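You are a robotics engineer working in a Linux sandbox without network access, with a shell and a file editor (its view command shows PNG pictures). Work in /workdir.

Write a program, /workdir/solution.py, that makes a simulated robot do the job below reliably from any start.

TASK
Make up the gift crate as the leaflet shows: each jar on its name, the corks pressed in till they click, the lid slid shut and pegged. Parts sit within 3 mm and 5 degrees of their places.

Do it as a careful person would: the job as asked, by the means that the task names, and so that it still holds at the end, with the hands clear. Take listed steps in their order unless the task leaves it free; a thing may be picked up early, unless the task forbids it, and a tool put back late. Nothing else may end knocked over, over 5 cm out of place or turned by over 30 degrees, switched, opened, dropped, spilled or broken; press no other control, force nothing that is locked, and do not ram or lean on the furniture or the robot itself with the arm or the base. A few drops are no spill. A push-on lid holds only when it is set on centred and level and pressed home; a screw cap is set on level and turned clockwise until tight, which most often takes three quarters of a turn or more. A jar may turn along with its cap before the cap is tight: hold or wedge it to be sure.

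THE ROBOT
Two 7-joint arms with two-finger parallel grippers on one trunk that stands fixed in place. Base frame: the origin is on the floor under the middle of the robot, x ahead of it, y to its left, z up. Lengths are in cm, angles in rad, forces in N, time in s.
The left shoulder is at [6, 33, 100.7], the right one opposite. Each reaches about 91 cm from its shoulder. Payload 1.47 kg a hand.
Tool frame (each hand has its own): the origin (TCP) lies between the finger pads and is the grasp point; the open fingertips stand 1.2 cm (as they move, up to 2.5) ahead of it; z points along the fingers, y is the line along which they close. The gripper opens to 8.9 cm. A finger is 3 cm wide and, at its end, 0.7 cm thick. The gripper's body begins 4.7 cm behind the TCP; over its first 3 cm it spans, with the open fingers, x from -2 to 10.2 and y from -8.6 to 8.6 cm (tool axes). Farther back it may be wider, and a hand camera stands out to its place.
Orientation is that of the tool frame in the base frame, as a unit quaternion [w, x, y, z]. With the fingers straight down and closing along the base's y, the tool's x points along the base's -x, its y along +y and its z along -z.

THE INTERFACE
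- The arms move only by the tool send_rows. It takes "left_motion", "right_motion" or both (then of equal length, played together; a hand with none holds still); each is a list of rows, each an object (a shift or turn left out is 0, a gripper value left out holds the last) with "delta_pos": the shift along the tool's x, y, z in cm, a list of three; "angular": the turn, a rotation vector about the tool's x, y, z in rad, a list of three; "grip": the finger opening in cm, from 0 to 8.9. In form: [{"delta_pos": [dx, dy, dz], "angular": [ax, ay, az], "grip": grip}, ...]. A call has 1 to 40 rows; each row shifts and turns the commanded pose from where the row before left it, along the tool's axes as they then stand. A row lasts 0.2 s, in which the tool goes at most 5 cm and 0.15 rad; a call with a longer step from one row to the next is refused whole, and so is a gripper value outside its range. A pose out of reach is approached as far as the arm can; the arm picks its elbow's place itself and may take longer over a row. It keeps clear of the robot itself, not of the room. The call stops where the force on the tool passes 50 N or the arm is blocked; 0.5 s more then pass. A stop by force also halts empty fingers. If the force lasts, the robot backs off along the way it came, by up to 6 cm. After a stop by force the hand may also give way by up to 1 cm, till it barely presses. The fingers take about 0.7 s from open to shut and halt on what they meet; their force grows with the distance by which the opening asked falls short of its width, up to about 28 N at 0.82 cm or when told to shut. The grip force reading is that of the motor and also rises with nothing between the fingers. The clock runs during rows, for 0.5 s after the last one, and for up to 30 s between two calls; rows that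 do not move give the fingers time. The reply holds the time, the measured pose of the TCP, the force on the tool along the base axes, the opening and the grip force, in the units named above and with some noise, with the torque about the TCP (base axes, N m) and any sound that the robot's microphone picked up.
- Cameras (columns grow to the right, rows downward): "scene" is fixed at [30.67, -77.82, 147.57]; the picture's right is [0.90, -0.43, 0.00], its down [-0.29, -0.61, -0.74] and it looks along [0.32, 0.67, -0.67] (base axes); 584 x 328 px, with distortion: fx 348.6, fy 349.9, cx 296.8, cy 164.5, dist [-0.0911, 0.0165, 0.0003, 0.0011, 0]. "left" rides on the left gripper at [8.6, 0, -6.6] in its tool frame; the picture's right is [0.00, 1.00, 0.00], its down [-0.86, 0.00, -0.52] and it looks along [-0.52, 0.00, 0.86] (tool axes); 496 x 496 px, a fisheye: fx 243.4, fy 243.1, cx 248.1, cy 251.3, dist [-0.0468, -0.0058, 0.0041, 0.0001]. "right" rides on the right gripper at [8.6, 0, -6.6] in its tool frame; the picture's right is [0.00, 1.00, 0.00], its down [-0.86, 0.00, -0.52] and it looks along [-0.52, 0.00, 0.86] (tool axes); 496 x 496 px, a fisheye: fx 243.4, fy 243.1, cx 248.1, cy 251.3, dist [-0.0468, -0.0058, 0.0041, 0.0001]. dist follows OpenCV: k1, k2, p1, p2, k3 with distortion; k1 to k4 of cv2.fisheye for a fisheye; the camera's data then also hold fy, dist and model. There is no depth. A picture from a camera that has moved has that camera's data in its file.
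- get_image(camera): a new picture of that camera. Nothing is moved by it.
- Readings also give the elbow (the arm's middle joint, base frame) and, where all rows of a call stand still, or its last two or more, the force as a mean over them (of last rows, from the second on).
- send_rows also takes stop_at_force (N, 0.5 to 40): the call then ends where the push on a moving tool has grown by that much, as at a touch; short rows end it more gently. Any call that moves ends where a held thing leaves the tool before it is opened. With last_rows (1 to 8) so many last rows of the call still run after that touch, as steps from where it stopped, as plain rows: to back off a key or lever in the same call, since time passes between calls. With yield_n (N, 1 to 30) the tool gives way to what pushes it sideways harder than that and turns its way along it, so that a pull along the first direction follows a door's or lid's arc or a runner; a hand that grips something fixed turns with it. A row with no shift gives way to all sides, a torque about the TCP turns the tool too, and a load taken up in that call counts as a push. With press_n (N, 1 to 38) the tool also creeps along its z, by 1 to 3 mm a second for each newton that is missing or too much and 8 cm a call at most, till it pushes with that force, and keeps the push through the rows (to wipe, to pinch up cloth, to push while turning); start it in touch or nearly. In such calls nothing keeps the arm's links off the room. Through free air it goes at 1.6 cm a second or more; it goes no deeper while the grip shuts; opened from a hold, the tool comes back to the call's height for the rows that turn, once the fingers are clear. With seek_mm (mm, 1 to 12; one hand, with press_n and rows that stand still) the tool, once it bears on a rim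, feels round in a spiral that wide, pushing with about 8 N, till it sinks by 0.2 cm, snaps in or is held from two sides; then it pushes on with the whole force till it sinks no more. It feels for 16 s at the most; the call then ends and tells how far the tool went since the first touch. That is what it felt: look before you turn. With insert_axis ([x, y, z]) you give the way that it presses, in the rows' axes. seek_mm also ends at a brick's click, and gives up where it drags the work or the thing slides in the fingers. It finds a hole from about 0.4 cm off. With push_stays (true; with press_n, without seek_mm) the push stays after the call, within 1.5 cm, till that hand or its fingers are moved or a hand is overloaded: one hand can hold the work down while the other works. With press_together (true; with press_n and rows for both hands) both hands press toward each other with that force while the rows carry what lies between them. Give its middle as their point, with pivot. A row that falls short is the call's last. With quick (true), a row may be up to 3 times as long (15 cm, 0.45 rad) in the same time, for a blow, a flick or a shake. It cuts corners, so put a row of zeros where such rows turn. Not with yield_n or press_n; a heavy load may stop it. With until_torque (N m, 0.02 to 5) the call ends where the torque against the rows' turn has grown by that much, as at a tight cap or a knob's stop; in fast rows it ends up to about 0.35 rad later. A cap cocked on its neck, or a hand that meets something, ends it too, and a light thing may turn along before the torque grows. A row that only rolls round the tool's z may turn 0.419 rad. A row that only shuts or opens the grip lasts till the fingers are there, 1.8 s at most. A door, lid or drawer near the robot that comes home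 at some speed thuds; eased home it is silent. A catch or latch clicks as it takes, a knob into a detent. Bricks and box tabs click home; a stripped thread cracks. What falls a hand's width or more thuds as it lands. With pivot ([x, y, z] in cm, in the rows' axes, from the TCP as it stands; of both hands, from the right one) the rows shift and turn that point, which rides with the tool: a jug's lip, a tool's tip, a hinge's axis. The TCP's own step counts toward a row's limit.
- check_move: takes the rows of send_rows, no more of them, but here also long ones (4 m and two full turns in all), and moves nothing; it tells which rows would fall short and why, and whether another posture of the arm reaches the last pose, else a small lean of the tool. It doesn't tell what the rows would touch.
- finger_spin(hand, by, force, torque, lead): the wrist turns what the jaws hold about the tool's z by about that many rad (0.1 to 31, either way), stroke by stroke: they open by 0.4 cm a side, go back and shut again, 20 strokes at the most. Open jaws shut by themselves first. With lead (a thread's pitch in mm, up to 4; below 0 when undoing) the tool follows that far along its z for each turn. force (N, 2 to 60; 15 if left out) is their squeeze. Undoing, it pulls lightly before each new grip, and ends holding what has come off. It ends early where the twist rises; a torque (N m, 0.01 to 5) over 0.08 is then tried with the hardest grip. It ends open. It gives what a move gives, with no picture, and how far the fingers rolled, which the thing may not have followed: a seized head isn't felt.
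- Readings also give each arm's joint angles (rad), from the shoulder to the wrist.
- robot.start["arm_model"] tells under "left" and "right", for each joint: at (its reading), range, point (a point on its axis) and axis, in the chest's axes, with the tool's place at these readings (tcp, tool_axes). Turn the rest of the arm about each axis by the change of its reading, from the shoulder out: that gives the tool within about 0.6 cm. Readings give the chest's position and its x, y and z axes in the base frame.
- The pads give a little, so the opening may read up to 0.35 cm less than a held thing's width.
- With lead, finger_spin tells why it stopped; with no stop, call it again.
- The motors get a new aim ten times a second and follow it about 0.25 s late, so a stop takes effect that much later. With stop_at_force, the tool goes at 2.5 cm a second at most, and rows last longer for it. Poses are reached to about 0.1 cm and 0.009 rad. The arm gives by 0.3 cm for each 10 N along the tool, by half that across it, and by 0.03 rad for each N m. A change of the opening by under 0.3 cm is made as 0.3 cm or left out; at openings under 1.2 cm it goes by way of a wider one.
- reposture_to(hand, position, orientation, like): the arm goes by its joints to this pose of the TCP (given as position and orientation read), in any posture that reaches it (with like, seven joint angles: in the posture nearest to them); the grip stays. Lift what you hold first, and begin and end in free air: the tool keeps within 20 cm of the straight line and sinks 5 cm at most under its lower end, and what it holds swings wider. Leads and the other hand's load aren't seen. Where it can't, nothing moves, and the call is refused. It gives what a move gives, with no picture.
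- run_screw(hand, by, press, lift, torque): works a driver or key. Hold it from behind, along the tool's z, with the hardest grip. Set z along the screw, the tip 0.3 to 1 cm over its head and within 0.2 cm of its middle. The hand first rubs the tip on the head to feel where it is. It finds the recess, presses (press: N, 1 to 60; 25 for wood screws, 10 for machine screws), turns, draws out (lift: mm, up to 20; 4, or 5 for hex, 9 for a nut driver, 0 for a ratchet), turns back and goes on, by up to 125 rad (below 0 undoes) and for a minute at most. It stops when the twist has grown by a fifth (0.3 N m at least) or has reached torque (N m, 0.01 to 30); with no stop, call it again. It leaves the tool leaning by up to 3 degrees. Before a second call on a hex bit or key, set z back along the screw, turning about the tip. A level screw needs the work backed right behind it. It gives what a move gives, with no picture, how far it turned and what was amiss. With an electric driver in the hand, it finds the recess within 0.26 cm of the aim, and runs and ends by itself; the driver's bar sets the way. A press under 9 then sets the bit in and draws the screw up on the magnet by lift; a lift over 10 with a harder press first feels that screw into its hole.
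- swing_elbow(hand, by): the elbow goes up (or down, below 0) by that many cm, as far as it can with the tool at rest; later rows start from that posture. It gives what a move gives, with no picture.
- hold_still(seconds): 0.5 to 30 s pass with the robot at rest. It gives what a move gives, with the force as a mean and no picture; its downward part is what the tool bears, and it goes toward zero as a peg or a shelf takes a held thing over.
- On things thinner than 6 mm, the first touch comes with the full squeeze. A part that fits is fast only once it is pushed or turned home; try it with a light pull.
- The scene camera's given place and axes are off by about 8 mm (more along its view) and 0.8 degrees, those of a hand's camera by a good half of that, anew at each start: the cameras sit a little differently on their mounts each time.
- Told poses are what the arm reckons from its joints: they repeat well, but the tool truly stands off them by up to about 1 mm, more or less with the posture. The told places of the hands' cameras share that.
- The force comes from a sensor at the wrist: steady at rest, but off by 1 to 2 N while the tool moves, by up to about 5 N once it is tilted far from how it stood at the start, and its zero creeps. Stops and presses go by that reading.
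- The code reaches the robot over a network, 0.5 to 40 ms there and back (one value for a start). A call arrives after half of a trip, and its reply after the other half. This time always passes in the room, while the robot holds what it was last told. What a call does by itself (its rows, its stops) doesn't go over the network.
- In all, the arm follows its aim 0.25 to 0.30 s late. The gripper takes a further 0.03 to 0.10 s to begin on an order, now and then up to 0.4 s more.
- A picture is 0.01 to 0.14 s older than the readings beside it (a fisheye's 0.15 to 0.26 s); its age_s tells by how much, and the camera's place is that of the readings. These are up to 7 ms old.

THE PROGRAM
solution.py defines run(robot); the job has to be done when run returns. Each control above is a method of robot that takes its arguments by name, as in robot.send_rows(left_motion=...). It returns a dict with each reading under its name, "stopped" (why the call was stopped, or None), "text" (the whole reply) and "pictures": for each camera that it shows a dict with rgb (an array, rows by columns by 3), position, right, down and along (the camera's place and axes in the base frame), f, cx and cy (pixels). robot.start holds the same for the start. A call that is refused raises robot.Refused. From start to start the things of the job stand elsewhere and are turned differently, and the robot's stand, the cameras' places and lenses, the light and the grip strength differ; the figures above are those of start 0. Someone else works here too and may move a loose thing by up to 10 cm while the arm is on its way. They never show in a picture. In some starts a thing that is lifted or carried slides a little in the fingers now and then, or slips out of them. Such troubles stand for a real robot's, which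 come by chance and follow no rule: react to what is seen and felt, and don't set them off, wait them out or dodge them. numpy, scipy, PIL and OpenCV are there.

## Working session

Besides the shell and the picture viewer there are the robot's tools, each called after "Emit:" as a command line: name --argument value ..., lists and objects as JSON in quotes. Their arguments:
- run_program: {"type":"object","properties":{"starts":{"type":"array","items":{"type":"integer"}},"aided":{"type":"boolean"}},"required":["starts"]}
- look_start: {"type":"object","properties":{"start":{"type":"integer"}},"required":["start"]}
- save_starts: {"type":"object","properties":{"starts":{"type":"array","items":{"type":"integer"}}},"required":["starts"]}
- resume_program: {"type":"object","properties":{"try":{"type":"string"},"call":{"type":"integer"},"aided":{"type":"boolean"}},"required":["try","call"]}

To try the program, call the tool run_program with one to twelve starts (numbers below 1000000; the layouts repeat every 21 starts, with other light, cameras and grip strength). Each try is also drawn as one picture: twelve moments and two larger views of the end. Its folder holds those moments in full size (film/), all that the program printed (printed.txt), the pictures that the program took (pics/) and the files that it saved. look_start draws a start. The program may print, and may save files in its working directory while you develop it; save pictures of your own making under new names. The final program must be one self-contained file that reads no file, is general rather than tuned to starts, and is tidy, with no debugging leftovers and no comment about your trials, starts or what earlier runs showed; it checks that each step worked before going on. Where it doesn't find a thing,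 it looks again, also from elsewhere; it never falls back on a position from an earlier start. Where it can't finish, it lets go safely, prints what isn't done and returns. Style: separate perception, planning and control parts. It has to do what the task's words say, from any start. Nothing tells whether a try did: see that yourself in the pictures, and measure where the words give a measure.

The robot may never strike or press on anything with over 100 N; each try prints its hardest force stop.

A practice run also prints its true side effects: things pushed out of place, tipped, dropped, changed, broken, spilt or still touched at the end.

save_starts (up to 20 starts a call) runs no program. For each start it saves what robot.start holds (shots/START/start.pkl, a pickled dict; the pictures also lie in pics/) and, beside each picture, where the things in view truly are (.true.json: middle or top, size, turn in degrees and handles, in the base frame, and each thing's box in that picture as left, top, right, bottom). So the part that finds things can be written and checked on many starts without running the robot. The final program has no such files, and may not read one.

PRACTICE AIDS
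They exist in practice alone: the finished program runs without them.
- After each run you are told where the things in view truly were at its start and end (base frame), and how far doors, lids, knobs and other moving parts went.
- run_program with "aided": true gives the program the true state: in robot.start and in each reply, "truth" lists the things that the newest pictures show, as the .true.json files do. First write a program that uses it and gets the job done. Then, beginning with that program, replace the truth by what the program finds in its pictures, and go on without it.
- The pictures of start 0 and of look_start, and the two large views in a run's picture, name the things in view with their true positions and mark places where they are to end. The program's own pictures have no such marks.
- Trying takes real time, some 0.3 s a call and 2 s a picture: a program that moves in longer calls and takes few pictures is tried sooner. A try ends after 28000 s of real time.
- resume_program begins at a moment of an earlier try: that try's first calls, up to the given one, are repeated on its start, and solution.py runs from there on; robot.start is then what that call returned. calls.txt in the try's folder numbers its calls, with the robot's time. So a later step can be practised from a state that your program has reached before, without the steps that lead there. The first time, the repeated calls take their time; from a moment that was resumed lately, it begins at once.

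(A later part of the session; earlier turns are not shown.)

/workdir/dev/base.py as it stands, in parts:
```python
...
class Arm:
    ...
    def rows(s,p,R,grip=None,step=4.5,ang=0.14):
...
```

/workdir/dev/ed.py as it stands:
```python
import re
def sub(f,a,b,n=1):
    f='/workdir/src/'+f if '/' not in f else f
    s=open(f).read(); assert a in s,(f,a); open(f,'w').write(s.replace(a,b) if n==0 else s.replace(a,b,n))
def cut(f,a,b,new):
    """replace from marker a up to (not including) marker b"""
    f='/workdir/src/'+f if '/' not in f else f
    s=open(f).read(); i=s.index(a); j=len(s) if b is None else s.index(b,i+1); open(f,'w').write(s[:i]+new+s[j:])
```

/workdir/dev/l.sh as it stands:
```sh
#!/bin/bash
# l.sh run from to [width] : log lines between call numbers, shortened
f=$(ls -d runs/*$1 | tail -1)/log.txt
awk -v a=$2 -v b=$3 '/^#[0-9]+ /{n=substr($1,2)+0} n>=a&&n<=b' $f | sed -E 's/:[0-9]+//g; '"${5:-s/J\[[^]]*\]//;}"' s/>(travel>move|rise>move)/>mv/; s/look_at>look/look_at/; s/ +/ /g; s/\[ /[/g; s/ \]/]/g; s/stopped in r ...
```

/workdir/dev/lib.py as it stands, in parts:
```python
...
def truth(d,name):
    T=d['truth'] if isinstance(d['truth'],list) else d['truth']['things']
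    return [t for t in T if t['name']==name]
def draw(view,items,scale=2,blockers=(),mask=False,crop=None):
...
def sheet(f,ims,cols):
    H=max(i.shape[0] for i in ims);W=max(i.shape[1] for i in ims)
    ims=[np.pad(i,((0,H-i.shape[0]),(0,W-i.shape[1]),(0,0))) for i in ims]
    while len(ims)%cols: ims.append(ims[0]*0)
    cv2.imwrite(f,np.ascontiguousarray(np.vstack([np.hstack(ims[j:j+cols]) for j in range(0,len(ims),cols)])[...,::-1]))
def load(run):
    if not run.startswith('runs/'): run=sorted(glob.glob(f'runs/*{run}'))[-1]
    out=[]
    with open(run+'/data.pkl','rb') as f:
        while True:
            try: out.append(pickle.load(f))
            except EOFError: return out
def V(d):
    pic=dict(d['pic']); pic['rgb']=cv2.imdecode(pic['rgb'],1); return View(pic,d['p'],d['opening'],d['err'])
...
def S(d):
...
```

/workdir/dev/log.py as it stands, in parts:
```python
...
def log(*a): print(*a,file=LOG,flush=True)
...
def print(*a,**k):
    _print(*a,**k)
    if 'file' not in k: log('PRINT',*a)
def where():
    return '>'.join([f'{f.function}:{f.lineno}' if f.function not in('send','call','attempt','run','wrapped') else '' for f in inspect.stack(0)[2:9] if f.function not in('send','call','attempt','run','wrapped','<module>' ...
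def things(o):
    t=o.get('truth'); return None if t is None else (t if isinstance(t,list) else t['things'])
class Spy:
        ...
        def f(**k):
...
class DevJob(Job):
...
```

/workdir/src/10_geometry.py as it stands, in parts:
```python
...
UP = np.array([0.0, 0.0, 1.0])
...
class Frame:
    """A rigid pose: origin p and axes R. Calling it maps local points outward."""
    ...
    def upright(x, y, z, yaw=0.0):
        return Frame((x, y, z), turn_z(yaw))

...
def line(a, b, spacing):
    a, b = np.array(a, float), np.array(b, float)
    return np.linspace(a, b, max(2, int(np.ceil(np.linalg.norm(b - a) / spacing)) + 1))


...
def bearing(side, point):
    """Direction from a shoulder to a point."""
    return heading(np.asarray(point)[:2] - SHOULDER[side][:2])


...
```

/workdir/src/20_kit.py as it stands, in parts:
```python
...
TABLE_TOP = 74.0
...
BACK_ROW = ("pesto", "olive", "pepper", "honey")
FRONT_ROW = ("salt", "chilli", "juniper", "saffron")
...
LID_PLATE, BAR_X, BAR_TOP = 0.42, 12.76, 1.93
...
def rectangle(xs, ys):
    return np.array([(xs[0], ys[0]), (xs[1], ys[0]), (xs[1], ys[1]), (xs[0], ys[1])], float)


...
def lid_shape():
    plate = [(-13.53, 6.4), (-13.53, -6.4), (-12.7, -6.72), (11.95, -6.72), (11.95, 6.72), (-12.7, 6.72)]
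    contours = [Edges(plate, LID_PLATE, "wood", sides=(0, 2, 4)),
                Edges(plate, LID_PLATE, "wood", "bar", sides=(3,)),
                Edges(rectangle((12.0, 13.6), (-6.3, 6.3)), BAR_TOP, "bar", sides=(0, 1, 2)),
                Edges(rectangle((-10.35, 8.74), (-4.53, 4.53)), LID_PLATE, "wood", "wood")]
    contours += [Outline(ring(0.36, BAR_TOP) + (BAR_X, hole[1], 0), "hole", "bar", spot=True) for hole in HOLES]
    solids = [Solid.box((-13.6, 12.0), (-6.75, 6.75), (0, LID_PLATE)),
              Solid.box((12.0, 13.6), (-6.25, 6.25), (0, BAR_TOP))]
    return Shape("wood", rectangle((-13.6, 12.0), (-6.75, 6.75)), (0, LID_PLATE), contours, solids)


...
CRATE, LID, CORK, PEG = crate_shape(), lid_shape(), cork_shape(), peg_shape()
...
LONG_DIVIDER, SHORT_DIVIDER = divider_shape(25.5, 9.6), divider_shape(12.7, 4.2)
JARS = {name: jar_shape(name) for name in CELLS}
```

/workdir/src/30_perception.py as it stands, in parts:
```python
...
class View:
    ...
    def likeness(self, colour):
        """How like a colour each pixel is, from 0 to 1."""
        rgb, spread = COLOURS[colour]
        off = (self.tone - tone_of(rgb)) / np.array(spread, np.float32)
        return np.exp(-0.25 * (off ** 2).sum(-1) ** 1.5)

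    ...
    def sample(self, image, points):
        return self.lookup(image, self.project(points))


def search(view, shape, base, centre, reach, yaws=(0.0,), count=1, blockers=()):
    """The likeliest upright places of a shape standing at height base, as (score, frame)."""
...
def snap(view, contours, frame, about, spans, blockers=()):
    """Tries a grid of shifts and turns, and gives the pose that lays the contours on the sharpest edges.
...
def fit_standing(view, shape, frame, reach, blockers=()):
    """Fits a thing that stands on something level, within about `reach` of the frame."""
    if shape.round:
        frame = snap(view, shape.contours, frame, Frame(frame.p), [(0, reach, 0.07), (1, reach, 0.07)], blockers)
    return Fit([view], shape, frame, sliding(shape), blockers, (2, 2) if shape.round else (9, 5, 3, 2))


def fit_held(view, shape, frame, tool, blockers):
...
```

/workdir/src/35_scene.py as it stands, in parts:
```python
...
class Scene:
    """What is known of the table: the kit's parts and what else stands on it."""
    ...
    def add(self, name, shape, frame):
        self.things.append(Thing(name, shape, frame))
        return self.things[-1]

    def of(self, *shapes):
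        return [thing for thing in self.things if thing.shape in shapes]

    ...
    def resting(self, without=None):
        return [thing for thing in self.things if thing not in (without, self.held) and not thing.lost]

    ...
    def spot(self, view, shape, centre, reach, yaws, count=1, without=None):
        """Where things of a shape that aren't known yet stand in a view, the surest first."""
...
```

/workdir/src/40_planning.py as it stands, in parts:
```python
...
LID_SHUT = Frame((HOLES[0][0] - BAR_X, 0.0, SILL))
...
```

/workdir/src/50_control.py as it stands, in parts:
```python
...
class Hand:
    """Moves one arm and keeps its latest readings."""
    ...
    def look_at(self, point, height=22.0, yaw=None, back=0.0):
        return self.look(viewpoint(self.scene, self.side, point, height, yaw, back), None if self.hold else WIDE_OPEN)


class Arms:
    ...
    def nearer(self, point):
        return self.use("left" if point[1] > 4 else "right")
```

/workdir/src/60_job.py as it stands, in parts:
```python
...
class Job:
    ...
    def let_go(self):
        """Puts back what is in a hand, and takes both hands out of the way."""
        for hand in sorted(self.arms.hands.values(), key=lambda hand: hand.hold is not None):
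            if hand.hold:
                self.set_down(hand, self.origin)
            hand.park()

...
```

Emit:
run_program --starts '[24,25,26,27,28,29,30,31,32,33,34,35]' --aided true

```text
start 24: the program ran to its end; ended at 1216 s after 596 calls; force stops 0; side effects: none; picture: runs/019_start24/film.png
truly, at the start (base frame, cm): gift crate middle [71.7, -4.9, 77.7], turned -105.0 degrees; long divider middle [54.2, -2.1, 76.2], turned -82.0 degrees; short divider middle [57.6, -27.5, 76.2], turned 3.0 degrees; short divider middle [57.8, -31.9, 76.2], turned 3.0 degrees; short divider middle [58.1, -36.3, 76.2], turned 3.0 degrees; pesto jar middle [83.9, 26.5, 76.6], turned -113.0 degrees; olive jar middle [83.4, 19.2, 76.6], turned -78.0 degrees; pepper jar middle [76.6, 23.5, 76.6], turned -87.0 degrees; honey jar middle [76.5, 16.3, 76.6], turned -83.0 degrees; salt jar middle [76.3, 38.5, 76.1], turned -74.0 degrees; chilli jar middle [67.0, 29.0, 76.1], turned -117.0 degrees; juniper jar middle [69.4, 21.2, 76.1], turned -99.0 degrees; saffron jar middle [66.1, 14.7, 76.1], turned -90.0 degrees; sliding lid middle [77.0, -39.4, 75.0], turned -89.0 degrees; lid peg middle [54.1, -47.3, 76.6], turned -120.0 degrees; lid peg middle [57.6, -49.3, 76.6], turned -120.0 degrees
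truly, at the end (base frame, cm): gift crate middle [69.7, -4.8, 77.7], turned -96.0 degrees; sliding lid middle [69.6, -5.2, 81.4], turned -96.0 degrees; lid peg middle [64.2, -17.5, 81.4], turned -105.0 degrees; lid peg middle [72.2, -18.3, 81.5], turned -105.0 degrees; peg block middle [55.8, -48.3, 75.3], turned -30.0 degrees; divider rack middle [57.8, -32.0, 74.8], turned 3.0 degrees
The crate is made up.
cpu 58 pics 127 calls 596

start 25: the program ran to its end; ended at 1160 s after 572 calls; force stops 0; side effects: none; picture: runs/019_start25/film.png
truly, at the start (base frame, cm): gift crate middle [72.3, -4.8, 77.7], turned -91.0 degrees; long divider middle [60.5, -5.9, 76.2], turned -91.0 degrees; short divider middle [58.0, -24.3, 76.2], turned -2.0 degrees; short divider middle [57.9, -28.7, 76.2], turned -2.0 degrees; short divider middle [57.7, -33.1, 76.2], turned -2.0 degrees; pesto jar middle [77.4, 36.2, 76.6], turned -70.0 degrees; olive jar middle [77.7, 28.9, 76.6], turned -84.0 degrees; pepper jar middle [74.8, 22.3, 76.6], turned -76.0 degrees; honey jar middle [80.4, 14.8, 76.6], turned -84.0 degrees; salt jar middle [66.3, 37.9, 76.1], turned -86.0 degrees; chilli jar middle [66.2, 29.1, 76.1], turned -86.0 degrees; juniper jar middle [66.6, 21.4, 76.1], turned -93.0 degrees; saffron jar middle [73.3, 13.6, 76.1], turned -87.0 degrees; sliding lid middle [81.3, -39.0, 75.0], turned -95.0 degrees; lid peg middle [57.5, -48.9, 76.6], turned -80.0 degrees; lid peg middle [61.4, -48.2, 76.6], turned -80.0 degrees
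truly, at the end (base frame, cm): gift crate middle [72.1, -4.6, 77.7], turned -90.0 degrees; short divider middle [57.5, -33.2, 76.2], turned -2.0 degrees; sliding lid middle [72.0, -5.0, 81.4], turned -91.0 degrees; lid peg middle [67.9, -17.8, 81.5], turned -66.0 degrees; lid peg middle [76.0, -17.8, 81.4], turned -66.0 degrees; cork middle [56.8, 36.4, 75.0], turned -71.0 degrees; peg block middle [59.4, -48.5, 75.3], turned 10.0 degrees; divider rack middle [57.8, -28.9, 74.8], turned -2.0 degrees; divider rest middle [60.5, -5.9, 74.8], turned -91.0 degrees
DROP short divider 1 the short divider slipped out of the fingers call 85 [ 57.58 -33.14  76.86]
Trouble with the pepper jar: the pepper jar or a neighbour has moved.
DROP the saffron jar the saffron jar slipped out of the fingers call 365 [72.93 13.23 82.68]
The crate is made up.
cpu 45 pics 125 calls 572

start 26: the program ran to its end; ended at 1159 s after 569 calls; force stops 0; side effects: none; picture: runs/019_start26/film.png
truly, at the start (base frame, cm): gift crate middle [75.6, -3.9, 77.7], turned -97.0 degrees; long divider middle [60.1, -8.1, 76.2], turned -87.0 degrees; short divider middle [56.9, -25.4, 76.2], turned 4.0 degrees; short divider middle [57.2, -29.8, 76.2], turned 4.0 degrees; short divider middle [57.6, -34.2, 76.2], turned 4.0 degrees; pesto jar middle [86.4, 38.4, 76.6], turned -77.0 degrees; olive jar middle [77.4, 33.0, 76.6], turned -88.0 degrees; pepper jar middle [83.4, 20.0, 76.6], turned -81.0 degrees; honey jar middle [74.2, 19.2, 76.6], turned -101.0 degrees; salt jar middle [76.8, 39.5, 76.1], turned -106.0 degrees; chilli jar middle [66.5, 33.7, 76.1], turned -95.0 degrees; juniper jar middle [67.4, 21.7, 76.1], turned -66.0 degrees; saffron jar middle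 [66.1, 15.2, 76.1], turned -93.0 degrees; sliding lid middle [72.9, -39.4, 75.0], turned -90.0 degrees; lid peg middle [58.3, -50.4, 76.6], turned -81.0 degrees; lid peg middle [62.2, -49.8, 76.6], turned -81.0 degrees
truly, at the end (base frame, cm): gift crate middle [71.6, -3.8, 77.7], turned -88.0 degrees; pesto jar middle [75.6, 12.8, 76.6], turned -56.0 degrees; sliding lid middle [71.6, -4.1, 81.4], turned -88.0 degrees; lid peg middle [68.1, -17.1, 81.5], turned -64.0 degrees; lid peg middle [76.1, -16.8, 81.4], turned -75.0 degrees; peg block middle [60.2, -50.1, 75.3], turned 9.0 degrees; divider rack middle [57.2, -29.8, 74.8], turned 4.0 degrees; divider rest middle [60.2, -8.1, 74.8], turned -87.0 degrees
DROP the pesto jar the pesto jar slipped out of the fingers call 171 [76.17 10.09 82.67]
The crate is made up.
cpu 55 pics 125 calls 569

start 27: the program ran to its end; ended at 1139 s after 562 calls; force stops 0; side effects: none; picture: runs/019_start27/film.png
truly, at the start (base frame, cm): gift crate middle [70.8, -3.1, 77.7], turned -90.0 degrees; long divider middle [55.8, -3.3, 76.2], turned -101.0 degrees; short divider middle [58.5, -28.4, 76.2], turned 0.0 degrees; short divider middle [58.5, -32.8, 76.2], turned 0.0 degrees; short divider middle [58.4, -37.2, 76.2], turned 0.0 degrees; pesto jar middle [86.0, 28.1, 76.6], turned -114.0 degrees; olive jar middle [78.7, 32.9, 76.6], turned -116.0 degrees; pepper jar middle [85.7, 18.1, 76.6], turned -81.0 degrees; honey jar middle [74.7, 19.3, 76.6], turned -69.0 degrees; salt jar middle [67.9, 38.2, 76.1], turned -110.0 degrees; chilli jar middle [67.1, 29.2, 76.1], turned -63.0 degrees; juniper jar middle [74.5, 26.1, 76.1], turned -83.0 degrees; saffron jar middle [67.2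, 19.8, 76.1], turned -85.0 degrees; sliding lid middle [73.6, -37.1, 75.0], turned -91.0 degrees; lid peg middle [56.1, -49.4, 76.6], turned -80.0 degrees; lid peg middle [60.0, -48.7, 76.6], turned -80.0 degrees
truly, at the end (base frame, cm): gift crate middle [70.8, -2.2, 77.7], turned -89.0 degrees; sliding lid middle [70.7, -2.6, 81.4], turned -89.0 degrees; lid peg middle [74.9, -15.3, 81.4], turned -64.0 degrees; lid peg middle [66.9, -15.5, 81.5], turned -63.0 degrees; peg block middle [58.0, -49.0, 75.3], turned 10.0 degrees; divider rack middle [58.5, -32.8, 74.8], turned -1.0 degrees; divider rest middle [55.8, -3.3, 74.8], turned -101.0 degrees
The crate is made up.
cpu 56 pics 123 calls 562

start 28: the program ran to its end; ended at 1171 s after 571 calls; force stops 0; side effects: none; picture: runs/019_start28/film.png
truly, at the start (base frame, cm): gift crate middle [71.5, -3.6, 77.7], turned -85.0 degrees; long divider middle [55.9, -1.8, 76.2], turned -91.0 degrees; short divider middle [58.0, -28.8, 76.2], turned 1.0 degrees; short divider middle [58.1, -33.2, 76.2], turned 1.0 degrees; short divider middle [58.2, -37.6, 76.2], turned 1.0 degrees; pesto jar middle [75.4, 39.2, 76.6], turned -124.0 degrees; olive jar middle [78.6, 29.4, 76.6], turned -56.0 degrees; pepper jar middle [79.3, 21.2, 76.6], turned -88.0 degrees; honey jar middle [78.5, 15.2, 76.6], turned -98.0 degrees; salt jar middle [66.9, 37.6, 76.1], turned -96.0 degrees; chilli jar middle [71.0, 30.8, 76.1], turned -103.0 degrees; juniper jar middle [70.7, 21.7, 76.1], turned -77.0 degrees; saffron jar middle [70.1, 15.5, 76.1], turned -88.0 degrees; sliding lid middle [75.2, -40.4, 75.0], turned -94.0 degrees; lid peg middle [55.6, -47.0, 76.6], turned -59.0 degrees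; lid peg middle [59.0, -45.0, 76.6], turned -59.0 degrees
truly, at the end (base frame, cm): gift crate middle [71.3, -3.3, 77.7], turned -85.0 degrees; sliding lid middle [71.4, -3.7, 81.4], turned -85.0 degrees; lid peg middle [76.5, -16.0, 81.4], turned -46.0 degrees; lid peg middle [68.6, -16.7, 81.5], turned -46.0 degrees; peg block middle [57.3, -46.0, 75.3], turned 31.0 degrees; divider rack middle [58.1, -33.3, 74.8], turned 1.0 degrees
The crate is made up.
cpu 60 pics 124 calls 571

start 29: the program ran to its end; ended at 1011 s after 487 calls; force stops 0; side effects: none; picture: runs/019_start29/film.png
truly, at the start (base frame, cm): gift crate middle [72.2, -4.2, 77.7], turned -88.0 degrees; long divider middle [57.1, -9.1, 76.2], turned -67.0 degrees; short divider middle [58.1, -27.1, 76.2], turned -2.0 degrees; short divider middle [57.9, -31.5, 76.2], turned -2.0 degrees; short divider middle [57.7, -35.9, 76.2], turned -2.0 degrees; pesto jar middle [83.6, 35.3, 76.6], turned -98.0 degrees; olive jar middle [74.6, 33.8, 76.6], turned -97.0 degrees; pepper jar middle [77.9, 26.2, 76.6], turned -77.0 degrees; honey jar middle [74.6, 17.8, 76.6], turned -63.0 degrees; salt jar middle [67.2, 40.8, 76.1], turned -112.0 degrees; chilli jar middle [67.0, 30.6, 76.1], turned -108.0 degrees; juniper jar middle [67.4, 22.0, 76.1], turned -91.0 degrees; saffron jar middle [66.3, 14.7, 76.1], turned -109.0 degrees; sliding lid middle [74.1, -38.1, 75.0], turned -90.0 degrees; lid peg middle [57.2, -48.8, 76.6], turned -68.0 degrees; lid peg middle [60.9, -47.3, 76.6], turned -68.0 degrees
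truly, at the end (base frame, cm): gift crate middle [73.3, -4.0, 77.7], turned -81.0 degrees; long divider middle [73.2, -3.5, 76.4], turned -81.0 degrees; short divider middle [74.2, -9.9, 76.4], turned 9.0 degrees; short divider middle [72.3, 2.7, 76.4], turned 9.0 degrees; short divider middle [73.2, -3.6, 76.4], turned 9.0 degrees; pesto jar middle [74.9, 6.5, 77.2], turned -44.0 degrees; olive jar middle [75.7, 0.1, 77.2], turned -110.0 degrees; pepper jar middle [76.9, -6.2, 77.2], turned -91.0 degrees; honey jar middle [77.8, -12.5, 77.2], turned -85.0 degrees; salt jar middle [68.6, 5.4, 76.7], turned -147.0 degrees; chilli jar middle [69.6, -0.8, 76.7], turned -106.0 degrees; juniper jar middle [70.6, -7.3, 76.7], turned -94.0 degrees; saffron jar middle [70.4, -13.8, 76.7], turned -76.0 degrees; sliding lid middle [74.1, -38.1, 75.0], turned -90.0 degrees; lid peg middle [57.2, -48.8, 76.6], turned -68.0 degrees; lid peg middle [60.9, -47.3, 76.6], turned -68.0 degrees
DROP the saffron jar's cork the cork slipped out of the fingers call 435 [55.59 28.62 82.54]
Trouble with the saffron jar's cork: the cork of the saffron jar did not click.
Trouble with the saffron jar's cork: the cork of the saffron jar did not click.
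Trouble with the saffron jar's cork: the cork of the saffron jar did not click.
Trouble with the saffron jar's cork: the cork of the saffron jar did not click.
Not done: the saffron jar's cork, the last check of the jars, the lid, peg 1, peg 2.
cpu 52 pics 102 calls 487

start 30: the program ran to its end; ended at 1257 s after 622 calls; force stops 0; side effects: none; picture: runs/019_start30/film.png
truly, at the start (base frame, cm): gift crate middle [70.4, -4.8, 77.7], turned -87.0 degrees; long divider middle [57.7, -2.9, 76.2], turned -88.0 degrees; short divider middle [57.7, -28.3, 76.2], turned 3.0 degrees; short divider middle [57.9, -32.7, 76.2], turned 3.0 degrees; short divider middle [58.1, -37.1, 76.2], turned 3.0 degrees; pesto jar middle [76.9, 40.9, 76.6], turned -105.0 degrees; olive jar middle [82.0, 28.9, 76.6], turned -123.0 degrees; pepper jar middle [75.1, 23.7, 76.6], turned -99.0 degrees; honey jar middle [77.8, 16.4, 76.6], turned -63.0 degrees; salt jar middle [69.6, 37.1, 76.1], turned -99.0 degrees; chilli jar middle [70.2, 30.1, 76.1], turned -88.0 degrees; juniper jar middle [65.9, 22.9, 76.1], turned -74.0 degrees; saffron jar middle [70.5, 14.3, 76.1], turned -97.0 degrees; sliding lid middle [77.0, -38.3, 75.0], turned -90.0 degrees; lid peg middle [53.4, -43.8, 76.6], turned -92.0 degrees; lid peg middle [57.4, -43.9, 76.6], turned -92.0 degrees
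truly, at the end (base frame, cm): gift crate middle [72.1, -3.4, 77.7], turned -88.0 degrees; sliding lid middle [72.1, -3.8, 81.4], turned -88.0 degrees; lid peg middle [68.6, -16.7, 81.5], turned -75.0 degrees; lid peg middle [76.6, -16.4, 81.4], turned -75.0 degrees; peg block middle [55.3, -43.9, 75.3], turned -2.0 degrees; divider rack middle [57.9, -32.7, 74.8], turned 3.0 degrees; divider rest middle [57.7, -2.9, 74.8], turned -88.0 degrees
The crate is made up.
cpu 59 pics 132 calls 622

start 31: the program ran to its end; ended at 1153 s after 558 calls; force stops 0; side effects: none; picture: runs/019_start31/film.png
truly, at the start (base frame, cm): gift crate middle [72.0, -4.6, 77.7], turned -93.0 degrees; long divider middle [54.4, -8.2, 76.2], turned -98.0 degrees; short divider middle [57.0, -27.6, 76.2], turned 4.0 degrees; short divider middle [57.3, -32.0, 76.2], turned 4.0 degrees; short divider middle [57.6, -36.4, 76.2], turned 4.0 degrees; pesto jar middle [83.4, 34.5, 76.6], turned -68.0 degrees; olive jar middle [82.5, 20.8, 76.6], turned -70.0 degrees; pepper jar middle [75.4, 26.7, 76.6], turned -86.0 degrees; honey jar middle [88.0, 12.6, 76.6], turned -124.0 degrees; salt jar middle [70.3, 38.3, 76.1], turned -119.0 degrees; chilli jar middle [68.7, 28.8, 76.1], turned -74.0 degrees; juniper jar middle [65.9, 21.8, 76.1], turned -70.0 degrees; saffron jar middle [72.7, 19.4, 76.1], turned -107.0 degrees; sliding lid middle [77.1, -37.0, 75.0], turned -89.0 degrees; lid peg middle [57.6, -43.9, 76.6], turned -79.0 degrees; lid peg middle [61.5, -43.1, 76.6], turned -79.0 degrees
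truly, at the end (base frame, cm): gift crate middle [66.9, -6.0, 77.7], turned -93.0 degrees; sliding lid middle [67.0, -6.4, 81.4], turned -93.0 degrees; lid peg middle [62.2, -18.9, 81.5], turned -68.0 degrees; lid peg middle [70.2, -19.4, 81.5], turned -68.0 degrees; peg block middle [59.6, -43.5, 75.3], turned 11.0 degrees; divider rack middle [57.3, -32.0, 74.8], turned 4.0 degrees; divider rest middle [54.3, -8.2, 74.8], turned -98.0 degrees
The crate is made up.
cpu 56 pics 122 calls 558

start 32: the program ran to its end; ended at 1248 s after 606 calls; force stops 0; side effects: none; picture: runs/019_start32/film.png
truly, at the start (base frame, cm): gift crate middle [69.1, -4.5, 77.7], turned -87.0 degrees; long divider middle [56.1, -1.2, 76.2], turned -86.0 degrees; short divider middle [58.2, -26.7, 76.2], turned -6.0 degrees; short divider middle [57.8, -31.1, 76.2], turned -6.0 degrees; short divider middle [57.3, -35.4, 76.2], turned -6.0 degrees; pesto jar middle [88.0, 38.1, 76.6], turned -77.0 degrees; olive jar middle [81.8, 31.0, 76.6], turned -72.0 degrees; pepper jar middle [84.7, 23.6, 76.6], turned -118.0 degrees; honey jar middle [76.4, 15.6, 76.6], turned -73.0 degrees; salt jar middle [74.7, 40.8, 76.1], turned -104.0 degrees; chilli jar middle [68.2, 32.8, 76.1], turned -91.0 degrees; juniper jar middle [72.1, 24.4, 76.1], turned -91.0 degrees; saffron jar middle [68.2, 16.2, 76.1], turned -114.0 degrees; sliding lid middle [75.8, -37.0, 75.0], turned -96.0 degrees; lid peg middle [57.7, -43.1, 76.6], turned -109.0 degrees; lid peg middle [61.5, -44.4, 76.6], turned -109.0 degrees
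truly, at the end (base frame, cm): gift crate middle [71.7, -2.7, 77.7], turned -86.0 degrees; sliding lid middle [71.6, -3.0, 81.4], turned -87.0 degrees; lid peg middle [68.5, -16.0, 81.5], turned -90.0 degrees; lid peg middle [76.4, -15.5, 81.5], turned -98.0 degrees; peg block middle [59.6, -43.7, 75.3], turned -19.0 degrees; divider rack middle [57.8, -30.9, 74.8], turned -5.0 degrees
Trouble with calibrating the left camera: the crate moved between the views.
The crate is made up.
cpu 60 pics 135 calls 606

start 33: the program ran to its end; ended at 1246 s after 623 calls; force stops 0; side effects: none; picture: runs/019_start33/film.png
truly, at the start (base frame, cm): gift crate middle [72.1, -6.6, 77.7], turned -85.0 degrees; long divider middle [55.9, -10.0, 76.2], turned -101.0 degrees; short divider middle [57.8, -27.1, 76.2], turned 0.0 degrees; short divider middle [57.8, -31.5, 76.2], turned 0.0 degrees; short divider middle [57.9, -35.9, 76.2], turned 0.0 degrees; pesto jar middle [82.5, 32.0, 76.6], turned -79.0 degrees; olive jar middle [85.3, 23.6, 76.6], turned -69.0 degrees; pepper jar middle [74.8, 23.5, 76.6], turned -103.0 degrees; honey jar middle [85.4, 6.0, 76.6], turned -105.0 degrees; salt jar middle [71.8, 41.4, 76.1], turned -69.0 degrees; chilli jar middle [75.3, 30.4, 76.1], turned -116.0 degrees; juniper jar middle [67.9, 23.2, 76.1], turned -72.0 degrees; saffron jar middle [71.7, 14.0, 76.1], turned -111.0 degrees; sliding lid middle [75.7, -37.1, 75.0], turned -95.0 degrees; lid peg middle [55.1, -44.6, 76.6], turned -120.0 degrees; lid peg middle [58.6, -46.5, 76.6], turned -120.0 degrees
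truly, at the end (base frame, cm): gift crate middle [72.3, -4.5, 77.7], turned -85.0 degrees; long divider middle [72.3, -4.1, 76.4], turned -85.0 degrees; short divider middle [72.9, -10.5, 76.4], turned 5.0 degrees; short divider middle [71.8, 2.2, 76.4], turned 5.0 degrees; short divider middle [72.4, -4.2, 76.4], turned 5.0 degrees; pesto jar middle [74.7, 5.6, 77.2], turned -73.0 degrees; olive jar middle [75.3, -0.7, 77.2], turned -78.0 degrees; pepper jar middle [75.8, -7.1, 77.2], turned -113.0 degrees; honey jar middle [76.3, -13.4, 77.2], turned -153.0 degrees; salt jar middle [68.3, 5.1, 76.7], turned -111.0 degrees; chilli jar middle [69.0, -1.3, 76.7], turned -117.0 degrees; juniper jar middle [69.6, -7.6, 76.7], turned -82.0 degrees; saffron jar middle [70.0, -14.0, 76.7], turned -38.0 degrees; sliding lid middle [75.7, -37.1, 75.0], turned -95.0 degrees; lid peg middle [55.1, -44.6, 76.6], turned -120.0 degrees; lid peg middle [58.6, -46.5, 76.6], turned -120.0 degrees
Trouble with calibrating the right camera: the crate moved between the views.
Trouble with the lid: the lid or a neighbour has moved.
Trouble with the lid: the lid or a neighbour has moved.
Trouble with the lid: the lid or a neighbour has moved.
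Trouble with the lid: the lid or a neighbour has moved.
Not done: the lid, peg 1, peg 2.
cpu 70 pics 147 calls 623

start 34: the program ran to its end; ended at 1416 s after 749 calls; force stops 0; side effects: none; picture: runs/019_start34/film.png
truly, at the start (base frame, cm): gift crate middle [70.4, -6.8, 77.7], turned -94.0 degrees; long divider middle [56.9, -4.8, 76.2], turned -94.0 degrees; short divider middle [57.8, -25.5, 76.2], turned 1.0 degrees; short divider middle [57.9, -29.9, 76.2], turned 1.0 degrees; short divider middle [57.9, -34.3, 76.2], turned 1.0 degrees; pesto jar middle [86.3, 34.4, 76.6], turned -74.0 degrees; olive jar middle [75.7, 32.4, 76.6], turned -85.0 degrees; pepper jar middle [78.6, 26.3, 76.6], turned -88.0 degrees; honey jar middle [76.2, 17.4, 76.6], turned -101.0 degrees; salt jar middle [66.3, 36.4, 76.1], turned -78.0 degrees; chilli jar middle [65.8, 29.5, 76.1], turned -81.0 degrees; juniper jar middle [68.9, 20.8, 76.1], turned -87.0 degrees; saffron jar middle [65.9, 12.0, 76.1], turned -103.0 degrees; sliding lid middle [80.6, -37.6, 75.0], turned -97.0 degrees; lid peg middle [55.5, -42.4, 76.6], turned -76.0 degrees; lid peg middle [59.4, -41.4, 76.6], turned -76.0 degrees
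truly, at the end (base frame, cm): gift crate middle [69.4, -6.9, 77.7], turned -90.0 degrees; long divider middle [69.4, -6.5, 76.4], turned -90.0 degrees; short divider middle [69.5, -6.5, 76.4], turned 0.0 degrees; short divider middle [69.4, -0.1, 76.4], turned 0.0 degrees; short divider middle [69.5, -12.9, 76.4], turned 0.0 degrees; pesto jar middle [72.5, 3.2, 77.2], turned -74.0 degrees; olive jar middle [72.6, -3.2, 77.2], turned -88.0 degrees; pepper jar middle [72.7, -9.7, 77.2], turned -101.0 degrees; honey jar middle [72.6, -16.0, 77.2], turned -132.0 degrees; salt jar middle [66.3, 3.1, 76.7], turned -121.0 degrees; chilli jar middle [66.2, -3.3, 76.7], turned -87.0 degrees; juniper jar middle [66.3, -9.8, 76.7], turned -92.0 degrees; saffron jar middle [66.4, -16.0, 76.7], turned -42.0 degrees; sliding lid middle [80.6, -37.6, 75.0], turned -97.0 degrees; lid peg middle [55.5, -42.4, 76.6], turned -76.0 degrees; lid peg middle [59.4, -41.4, 76.6], turned -76.0 degrees
Trouble with finding the parts: a wood part is nowhere to be seen.
Trouble with the olive jar: the olive jar or a neighbour has moved.
Trouble with the lid: a wood part is nowhere to be seen.
Trouble with the lid: a wood part is nowhere to be seen.
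Trouble with the lid: a wood part is nowhere to be seen.
Trouble with the lid: a wood part is nowhere to be seen.
Not done: the lid, peg 1, peg 2.
cpu 100 pics 220 calls 749

start 35: the program ran to its end; ended at 1257 s after 612 calls; force stops 0; side effects: none; picture: runs/019_start35/film.png
truly, at the start (base frame, cm): gift crate middle [70.9, -4.4, 77.7], turned -95.0 degrees; long divider middle [55.6, -10.1, 76.2], turned -91.0 degrees; short divider middle [57.1, -27.2, 76.2], turned 4.0 degrees; short divider middle [57.4, -31.6, 76.2], turned 4.0 degrees; short divider middle [57.7, -36.0, 76.2], turned 4.0 degrees; pesto jar middle [83.4, 23.9, 76.6], turned -71.0 degrees; olive jar middle [76.1, 28.8, 76.6], turned -88.0 degrees; pepper jar middle [75.1, 21.4, 76.6], turned -79.0 degrees; honey jar middle [76.9, 13.9, 76.6], turned -92.0 degrees; salt jar middle [78.8, 35.4, 76.1], turned -65.0 degrees; chilli jar middle [67.8, 29.5, 76.1], turned -66.0 degrees; juniper jar middle [68.5, 21.5, 76.1], turned -98.0 degrees; saffron jar middle [67.6, 14.0, 76.1], turned -85.0 degrees; sliding lid middle [73.5, -38.9, 75.0], turned -85.0 degrees; lid peg middle [54.1, -45.7, 76.6], turned -90.0 degrees; lid peg middle [58.1, -45.7, 76.6], turned -90.0 degrees
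truly, at the end (base frame, cm): gift crate middle [69.6, -5.1, 77.7], turned -94.0 degrees; sliding lid middle [69.6, -5.5, 81.4], turned -94.0 degrees; lid peg middle [72.8, -18.5, 81.4], turned -79.0 degrees; lid peg middle [64.8, -17.9, 81.5], turned -78.0 degrees; peg block middle [56.1, -45.7, 75.3], turned 0.0 degrees; divider rack middle [57.4, -31.7, 74.8], turned 4.0 degrees; divider rest middle [55.6, -10.1, 74.8], turned -91.0 degrees
Trouble with calibrating the right camera: the crate moved between the views.
The crate is made up.
cpu 62 pics 133 calls 612
```

```bash
cd /workdir; for s in 25 26 29; do grep -h -A14 "PRINT DROP" runs/019_start$s/log.txt | grep "DROP\|TRUTH\| PIC" | cut -c1-250;  grep -h -B4 "PRINT DROP" runs/019_start$s/log.txt | grep -v "DROP" | sed -E 's/:[0-9]+//g; s/ +/ /g; s/J\[[^]]*\]//' | cut -c1-260; done
```

```text
PRINT DROP short divider 1 the short divider slipped out of the fingers call 85 [ 57.58 -33.14  76.86]
#87 PIC 28 r guarded:1924>look_at:1340>look:1336 
#89 PIC 29 r guarded:1924>look_at:1340>look:1336 
#91 PIC 30 r guarded:1924>look_at:1340>look:1336 
TRUTH {'name': 'short divider', 'centre': [58.0, -24.4, 76.2], 'size': [12.7, 0.3, 3.6], 'yaw': -2.0, 'tilt': 0, 'foot_top_z': [74.4, 78.0]}
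TRUTH {'name': 'short divider', 'centre': [57.9, -28.8, 76.2], 'size': [12.7, 0.3, 3.6], 'yaw': -2.0, 'tilt': 0, 'foot_top_z': [74.4, 78.0]}
TRUTH {'name': 'short divider', 'centre': [57.6, -33.1, 76.2], 'size': [12.7, 0.3, 3.6], 'yaw': -2.0, 'tilt': 0, 'foot_top_z': [74.4, 78.0]}
PRINT DROP the saffron jar the saffron jar slipped out of the fingers call 365 [72.93 13.23 82.68]
#367 PIC 83 l guarded:1924>look_at:1340>look:1336 
#369 PIC 84 l guarded:1924>look_at:1340>look:1336 
#371 PIC 85 l guarded:1924>look_at:1340>look:1336 
TRUTH {'name': 'saffron jar', 'centre': [73.4, 12.8, 76.1], 'size': [4.2, 4.2, 4.2], 'yaw': -88.0, 'tilt': 0, 'foot_top_z': [74.0, 78.2]}
#373 PIC 86 l guarded:1918>set_cork:1659>fetch:1559>locate:1397>look_at:1340>look:1336 
#82 158s r guarded>fit_divider>take>move p[ 54.43 -33.06 81.66] a[-2. 5. -0.] F[ 0.1 0.1 -0.1] w1.95 g0.2  
#83 161s r guarded>fit_divider>take>creep p[ 54.5 -33.1 78.86] a[-2. 5. -0.] F[-0.1 0.1 0.2] w1.95 g0.0  
#84 163s r guarded>fit_divider>take>grip p[ 54.48 -33.09 78.88] a[-2. 5. 0.] F[ 0.3 -0.1 0.1] w0.29 g24.5  
#85 164s r guarded>fit_divider>rise>move p[ 54.43 -33.04 81.34] a[-2. 5. 0.] F[ 0.2 -0.3 -0.4] w0.0 g22.9  stopped in row 7 (right hand): the held thing left the tool; the commanded pose is now the measured one 
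--
#362 731s l pack_jar>fetch>take_round>take>creep p[73.15 13.74 79.25] a[-45. 5. -0.] F[-0.2 0. -0.1] w5.41 g0.0  
#363 732s l pack_jar>fetch>take_round>take>grip p[73.18 13.73 79.29] a[-45. 5. -0.] F[-0.4 -0.1 2. ] w4.16 g28.3  
#364 734s l pack_jar>fetch>take_round>rise>move p[73.2 13.73 80.71] a[-45. 5. -0.] F[ 0.2 0.1 -0.8] w4.16 g27.7  
#365 736s l pack_jar>fetch>set_down>travel>move p[72.79 13.36 87.97] a[-44. 5. 0.] F[ 0.5 -0.7 -0.6] w0.0 g13.9  stopped in row 6 (left hand): the held thing left the tool; the commanded pose is now the measured one 
PRINT DROP the pesto jar the pesto jar slipped out of the fingers call 171 [76.17 10.09 82.67]
#173 PIC 47 l guarded:1924>look_at:1340>look:1336 
#175 PIC 48 l guarded:1924>look_at:1340>look:1336 
#177 PIC 49 l guarded:1924>look_at:1340>look:1336 
TRUTH {'name': 'pesto jar', 'centre': [75.6, 12.8, 76.6], 'size': [4.2, 4.2, 5.3], 'yaw': -56.0, 'tilt': 0, 'foot_top_z': [74.0, 79.3]}
#179 PIC 50 l guarded:1918>pack_jar:1630>fetch:1559>locate:1397>look_at:1340>look:1336 
#168 332s l pack_jar>fetch>take_round>take>creep p[85.75 38.43 80.71] a[ 0. 25. 0.] F[0.2 0. 2.1] w5.6 g0.1  
#169 333s l pack_jar>fetch>take_round>take>grip p[85.77 38.43 80.71] a[-0. 25. 0.] F[-0.1 0.1 3.9] w4.12 g21.8  
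#170 335s l pack_jar>fetch>take_round>rise>move p[85.68 38.45 82.1 ] a[ 0. 25. 0.] F[ 0.1 -0.3 0.9] w4.12 g21.8  
#171 339s l pack_jar>hover>look>travel>move p[75.53 10.08 89.38] a[ 2. 25. -0.] F[0.2 0.7 1.8] w0.0 g13.1  stopped in row 20 (left hand): the held thing left the tool; the commanded pose is now the measured one 
PRINT DROP the saffron jar's cork the cork slipped out of the fingers call 435 [55.59 28.62 82.54]
#437 PIC 95 l guarded:1924>look_at:1340>look:1336 
#439 PIC 96 l guarded:1924>look_at:1340>look:1336 
#441 PIC 97 l guarded:1924>look_at:1340>look:1336 
#445 PIC 98 r guarded:1918>press_cork:1671>measure_jar:1583>look_at:1340>look:1336 
#432 883s l set_cork>fetch>take_round>take>creep p[53.58 34.11 77.97] a[ 0. 25. -0.] F[-0.1 1. 1.3] w4.89 g0.0  
#433 885s l set_cork>fetch>take_round>take>grip p[53.57 34.1 77.97] a[ 0. 25. -0.] F[0. 1. 0.7] w3.48 g27.6  
#434 887s l set_cork>fetch>take_round>rise>move p[53.52 34.14 79.46] a[ 0. 25. -0.] F[0.1 1. 1. ] w3.48 g27.9  
#435 889s l set_cork>hover>look>travel>move p[55.35 28.63 86.51] a[-2. 25. -0.] F[-0.1 1.2 0.8] w0.0 g21.9  stopped in row 9 (left hand): the held thing left the tool; the commanded pose is now the measured one 
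```

```bash
cd /workdir && for s in 33 34; do n=$(grep "STEP.*the lid" runs/019_start$s/log.txt | head -1 | sed 's/.*call //'); dev/l.sh 019_start$s $((n+1)) $((n+14)) 150 | grep -v ">mv"; done; dev/l.sh 019_start34 36 75 150 | grep -v "look_at>mv\|park" | grep "wood" | head -5
```

```text
#567 PIC 121 r start_lid>locate>look_at 
 fit wood16 [72.34 -4.16 74] y-84.8 t0.0 moved [0.03 -0.03 0] n365 sh0.97 dbt0.01 gift crate err [0.07 -0.05]
#569 PIC 122 r start_lid>locate>look_at 
 fit wood15 [75.37 -40.46 74] y-94.9 t0.0 moved [-0.05 0.06 0] n220 sh0.61 dbt0.02 sliding lid err [-0.33 -3.36]
#571 PIC 123 r start_lid>locate>find_again>find>look_at 
 fit wood15 [75.4 -40.51 74] y-95.0 t0.0 moved [-0.02 -0.93 0] n221 sh0.62 dbt0.03 sliding lid err [-0.3 -3.41]
 plan_rigid right c0.1 [12.76 -0.22 3.2] [90 5 0] to [72.41 -4.99 80.5] 0.0s
#573 PIC 124 r start_lid>take>look 
 fit wood15 [75.47 -40.45 74] y-94.7 t0.0 moved [0.07 0.06 0] n158 sh0.51 dbt0.06 sliding lid err [-0.23 -3.35]
PRINT Trouble with the lid: the lid or a neighbour has moved.
STEP 42 the lid after call 573
#576 PIC 125 r start_lid>locate>look_at 
 fit wood16 [72.33 -4.24 74] y-84.8 t0.0 moved [-0.01 -0.09 0] n365 sh0.97 dbt0.02 gift crate err [0.06 -0.14]
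#578 PIC 126 r start_lid>locate>look_at 
 fit wood15 [75.4 -40.49 74] y-95.0 t0.0 moved [0 0.02 0] n221 sh0.62 dbt0.02 sliding lid err [-0.3 -3.39]
#557 PIC 132 r start_lid>locate>look_at 
 fit wood16 [69.35 -6.59 74] y-89.8 t0.0 moved [0.01 0.01 0] n368 sh0.98 dbt0.02 gift crate err [-0.05 -0.09]
#559 PIC 133 r start_lid>locate>look_at 
 fit wood15 [80.12 -41 74] y-96.6 t0.0 moved [0.03 0.04 0] n216 sh0.60 dbt0.02 sliding lid err [-0.48 -3.4]
#561 PIC 134 r start_lid>locate>find_again>find>look_at 
 fit wood15 [80.08 -41 74] y-96.7 t0.0 moved [-0.14 -0.82 0] n215 sh0.60 dbt0.03 sliding lid err [-0.52 -3.4]
#563 PIC 135 r start_lid>locate>find_again>find>look_at 
#565 PIC 136 r start_lid>locate>find_again>find>look_at 
#567 PIC 137 r start_lid>locate>find_again>find>look_at 
#569 PIC 138 r start_lid>locate>find_again>find>look_at 
 fit wood15 [80.1 -41.04 74] y-96.7 t0.0 moved [-0.12 -0.86 0] n212 sh0.59 dbt0.03 sliding lid err [-0.5 -3.44]
 fit wood15 [80.11 -41.04 74] y-96.7 t0.0 moved [-0.11 -0.85 0] n213 sh0.59 dbt0.03 sliding lid err [-0.49 -3.44]
```

```bash
cd /workdir && rm -f v/a.png; python3 - <<'E'
exec(open('/workdir/dev/lib.py').read())
ims=[]
for run,n in (('019_start33',123),('019_start34',134)):
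    d=load(run)[n]; v=V(d); t=truth(d,'sliding lid')[0]; print(t['centre'],t['yaw'])
    r=search(v,LID,74,np.array([76,-36.]),17,np.radians(np.arange(-135,-45,2.5)),3); print([(round(s,2),f.p,np.degrees(f.yaw)) for s,f in r])
    ims+=[draw(v,[(LID,r[0][1])],1),(np.dstack([v.likeness('wood'),v.likeness('bar'),v.likeness('table')])*255).astype(np.uint8)]
    fr=Frame.upright(*t['centre'][:2],74,np.radians(t['yaw'])); print(v.sample(v.rgb,fr(line((-15,-5.5,.4),(15,-5.5,.4),2))).round().astype(int).tolist())
sheet('v/a.png',ims,2)
E
```

```text
[75.7, -37.1, 75.0] -95.0
[(0.71, array([ 75.417, -39.583,  74.   ]), np.float64(-95.0)), (0.25, array([ 76.017, -19.183,  74.   ]), np.float64(-87.5)), (0.05, array([ 64.617, -35.383,  74.   ]), np.float64(-102.5))]
[[91, 114, 135], [194, 171, 130], [202, 179, 141], [201, 179, 140], [199, 178, 140], [197, 179, 139], [197, 176, 138], [194, 173, 136], [192, 170, 132], [183, 162, 122], [181, 159, 119], [171, 148, 108], [166, 145, 105], [156, 138, 100], [105, 84, 72], [70, 89, 110]]
[80.6, -37.6, 75.0] -97.0
[(0.69, array([ 80.217, -40.183,  74.   ]), np.float64(-97.5)), (0.21, array([ 82.017, -22.183,  74.   ]), np.float64(-95.0)), (0.1, array([ 70.017, -22.183,  74.   ]), np.float64(-92.5))]
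[[63, 82, 101], [176, 143, 102], [197, 164, 117], [194, 164, 117], [194, 165, 119], [190, 163, 120], [186, 155, 113], [179, 153, 109], [175, 147, 105], [168, 141, 99], [166, 139, 98], [162, 135, 94], [158, 133, 91], [145, 121, 84], [85, 62, 48], [62, 78, 95]]
```

View /workdir/v/a.png

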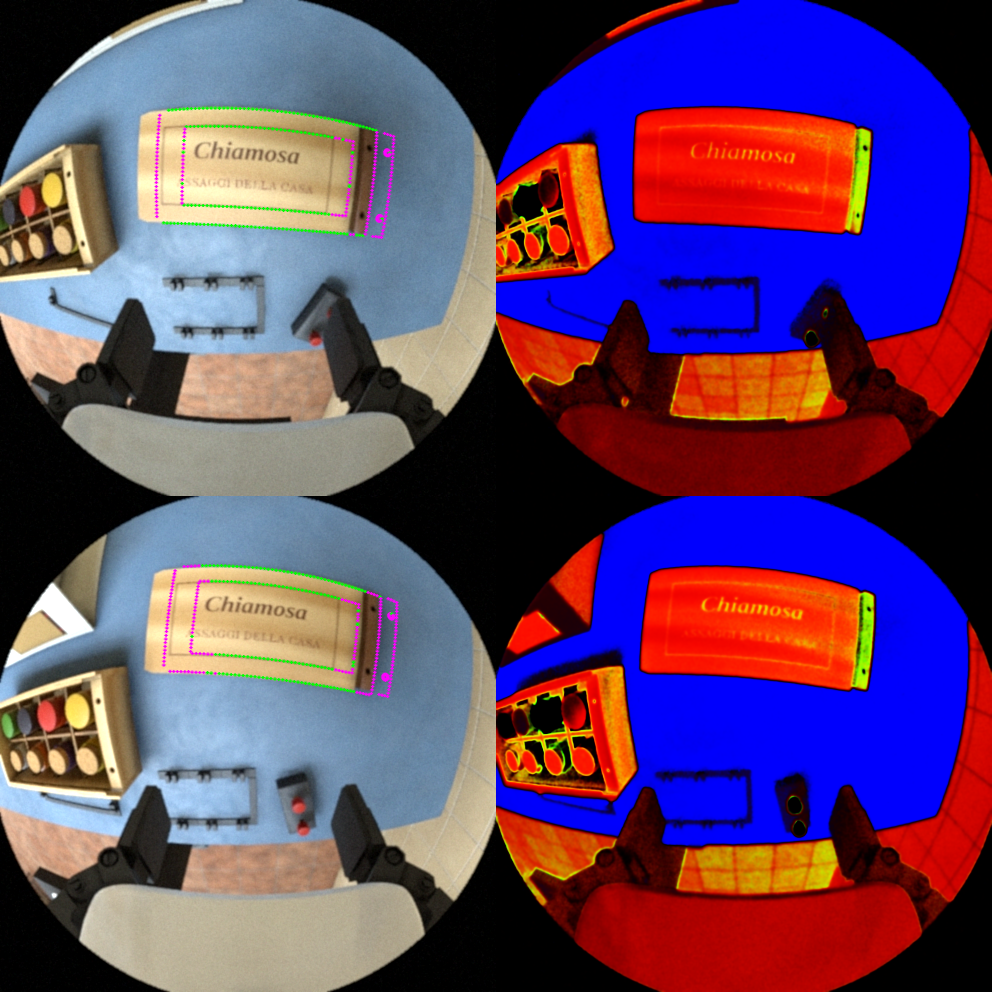

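```bash
cd /workdir && python3 - <<'E'
exec(open('dev/ed.py').read())
sub('src/20_kit.py','rectangle((-13.6, 12.0), (-6.75, 6.75)), (0, LID_PLATE), contours, solids)','rectangle((-13.6, 13.9), (-6.75, 6.75)), (0, LID_PLATE), contours, solids)')
sub('src/30_perception.py','''        frame = snap(view, shape.contours, frame, Frame(frame.p), [(0, reach, 0.07), (1, reach, 0.07)], blockers)
''','''        frame = snap(view, shape.contours, frame, Frame(frame.p), [(0, reach, 0.07), (1, reach, 0.07)], blockers)
    elif shape is LID:
        frame = snap(view, shape.contours, frame, frame, [(0, 1.5, 0.07)], blockers)
''')
E
cat > dev/t_surv.py <<'E'
# replays the survey pictures of runs through spot(); compares with truth
exec(open('/workdir/dev/lib.py').read())
for run in sys.argv[1:]:
    D=load(run); out=[]
    for d in D:
        if 'survey' not in d['where'] or 'find' not in d['where']: continue
        v=V(d); sc=Scene(); c=S(d).crate; sc.crate=sc.add('crate',CRATE,c.frame)
        for t in d['truth']:
            if t['name']=='sliding lid' and np.linalg.norm(v.eye.p[:2]-t['centre'][:2])<14:
                r=sc.spot(v,LID,np.r_[v.eye.p[:2],74],17,-np.pi/2+np.radians(np.arange(-45,46,2.5)))
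                out.append(str((r[0].p-t['centre'])[:2].round(1)) if r else 'none')
    print(run,' '.join(out[:4]))
E
export OMP_NUM_THREADS=1; python3 dev/t_surv.py 017_start19 017_start13 019_start33 019_start34 019_start24 019_start25 019_start26 019_start27 019_start28 019_start29 019_start30 019_start31 019_start32 019_start35
cat > dev/drop.py <<'E'
# practice: lets things fall on their way. DROP[0] = share of the way, or None
import os
RNG=np.random.default_rng(int(os.getcwd().split('start')[-1])+1000*int(os.path.basename(os.getcwd())[:3]))
DROP=[None]
_send=Hand.send
def send(h,rows,goal=None,**o):
    if h.hold and DROP[0] is not None and h.scene.held.shape is not CRATE and 'travel' in where() and len(rows)>6:
        k=int(DROP[0]*(len(rows)-4)); DROP[0]=None; rows=[dict(r) for r in rows[:k+3]]; rows[k]['grip']=h.opening+0.9
        log('FORCED DROP row',k); _send(h,rows+[{}],None); h.aimed=h.pose
        return _send(h,[{'grip':0.0},{},{},{}],None)
    return _send(h,rows,goal,**o)
Hand.send=send
E
cat > dev/collect2.py <<'E'
def guarded_attempt(s,what,step,*a):
    if step==s.let_go: return _attempt(s,what,step,*a)
    n=step.__name__; mode=int(os.getcwd().split('start')[-1])%3
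    p={'fit_divider':[1,float(a[:1]==(SHORT_DIVIDER,)),0][mode],'pack_jar':[0.6,0.6,0.5*(a[:1] in [(q,) for q in BACK_ROW+('saffron',)])][mode],'set_cork':1,'start_lid':1,'set_peg':1}.get(n)
    def guarded(*a):
        if n in('centre_jar','press_cork','shut_lid'): return
        if p is None: return step(*a)
        if n=='set_cork': a=([q for q in (a[0],)+FRONT_ROW if s.scene.of(JARS[q]) and s.scene.of(JARS[q])[0].packed] or [None])[:1]
        if n=='set_peg': s.base=s.scene.add('x',CORK,s.crate.frame@LID_SHUT); s.scene.things.pop()
        DROP[0]=RNG.uniform(0.1,0.55 if n=='set_peg' else 0.9) if RNG.random()<p else None
        try: return step(*a)
        except (IndexError,KeyError): return
        except Mishap as m:
            DROP[0]=None
            if 'slipped' not in str(m):
                log('SKIP',m)
                try: s.let_go()
                except Mishap: pass
                return
            t=[t for t in s.scene.things if t.lost][-1]; q=np.r_[t.frame.p[:2],TABLE_TOP]; h=s.arms.nearer(q); first=NP[0]
            h.look_at(q,26)
            T=[u for u in TRUTH[0] or [] if t.name in u['name'] and all(np.linalg.norm(o.frame([0,0,o.shape.heights[1]/2])-u['centre'])>1 for o in s.scene.resting() if o.shape is t.shape)]
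            if T: u=min(T,key=lambda u:np.linalg.norm(u['centre']-q)); q=np.r_[u['centre'][:2],TABLE_TOP]
            h=s.arms.nearer(q); ahead=bearing(h.side,q); h.look_at(q+UP*2,20)
            for yaw in (-1.5,0,1.5): h.look_at(q+UP*2,17,ahead+yaw,8)
            log('CASE',first,t.name,t.frame.p,T and u); s.scene.things.remove(t)
    return _attempt(s,what,guarded,*a)
_attempt=DevJob.attempt; DevJob.attempt=guarded_attempt
E
dev/b.sh log drop collect2
```

```text
017_start19 [-0.  0.] [-0.1  0. ] [-0.  0.] [-0.  0.]
017_start13 [-0.1 -0. ] [-0.1 -0. ] [-0.1  0. ] [-0.1 -0.1]
019_start33 [0. 0.]
019_start34 [-0.1 -0. ] [-0.1 -0. ] [-0.1 -0. ]
019_start24 [-0.1 -0.1]
019_start25 [-0.1 -0. ]
019_start26 [-0. -0.]
019_start27 [0.  0.1]
019_start28 [ 0.  -0.1]
019_start29 [0.  0.1]
019_start30 [-0. -0.]
019_start31 [ 0. -0.]
019_start32 [0.1 0. ]
019_start35 [-0.   0.1]
```

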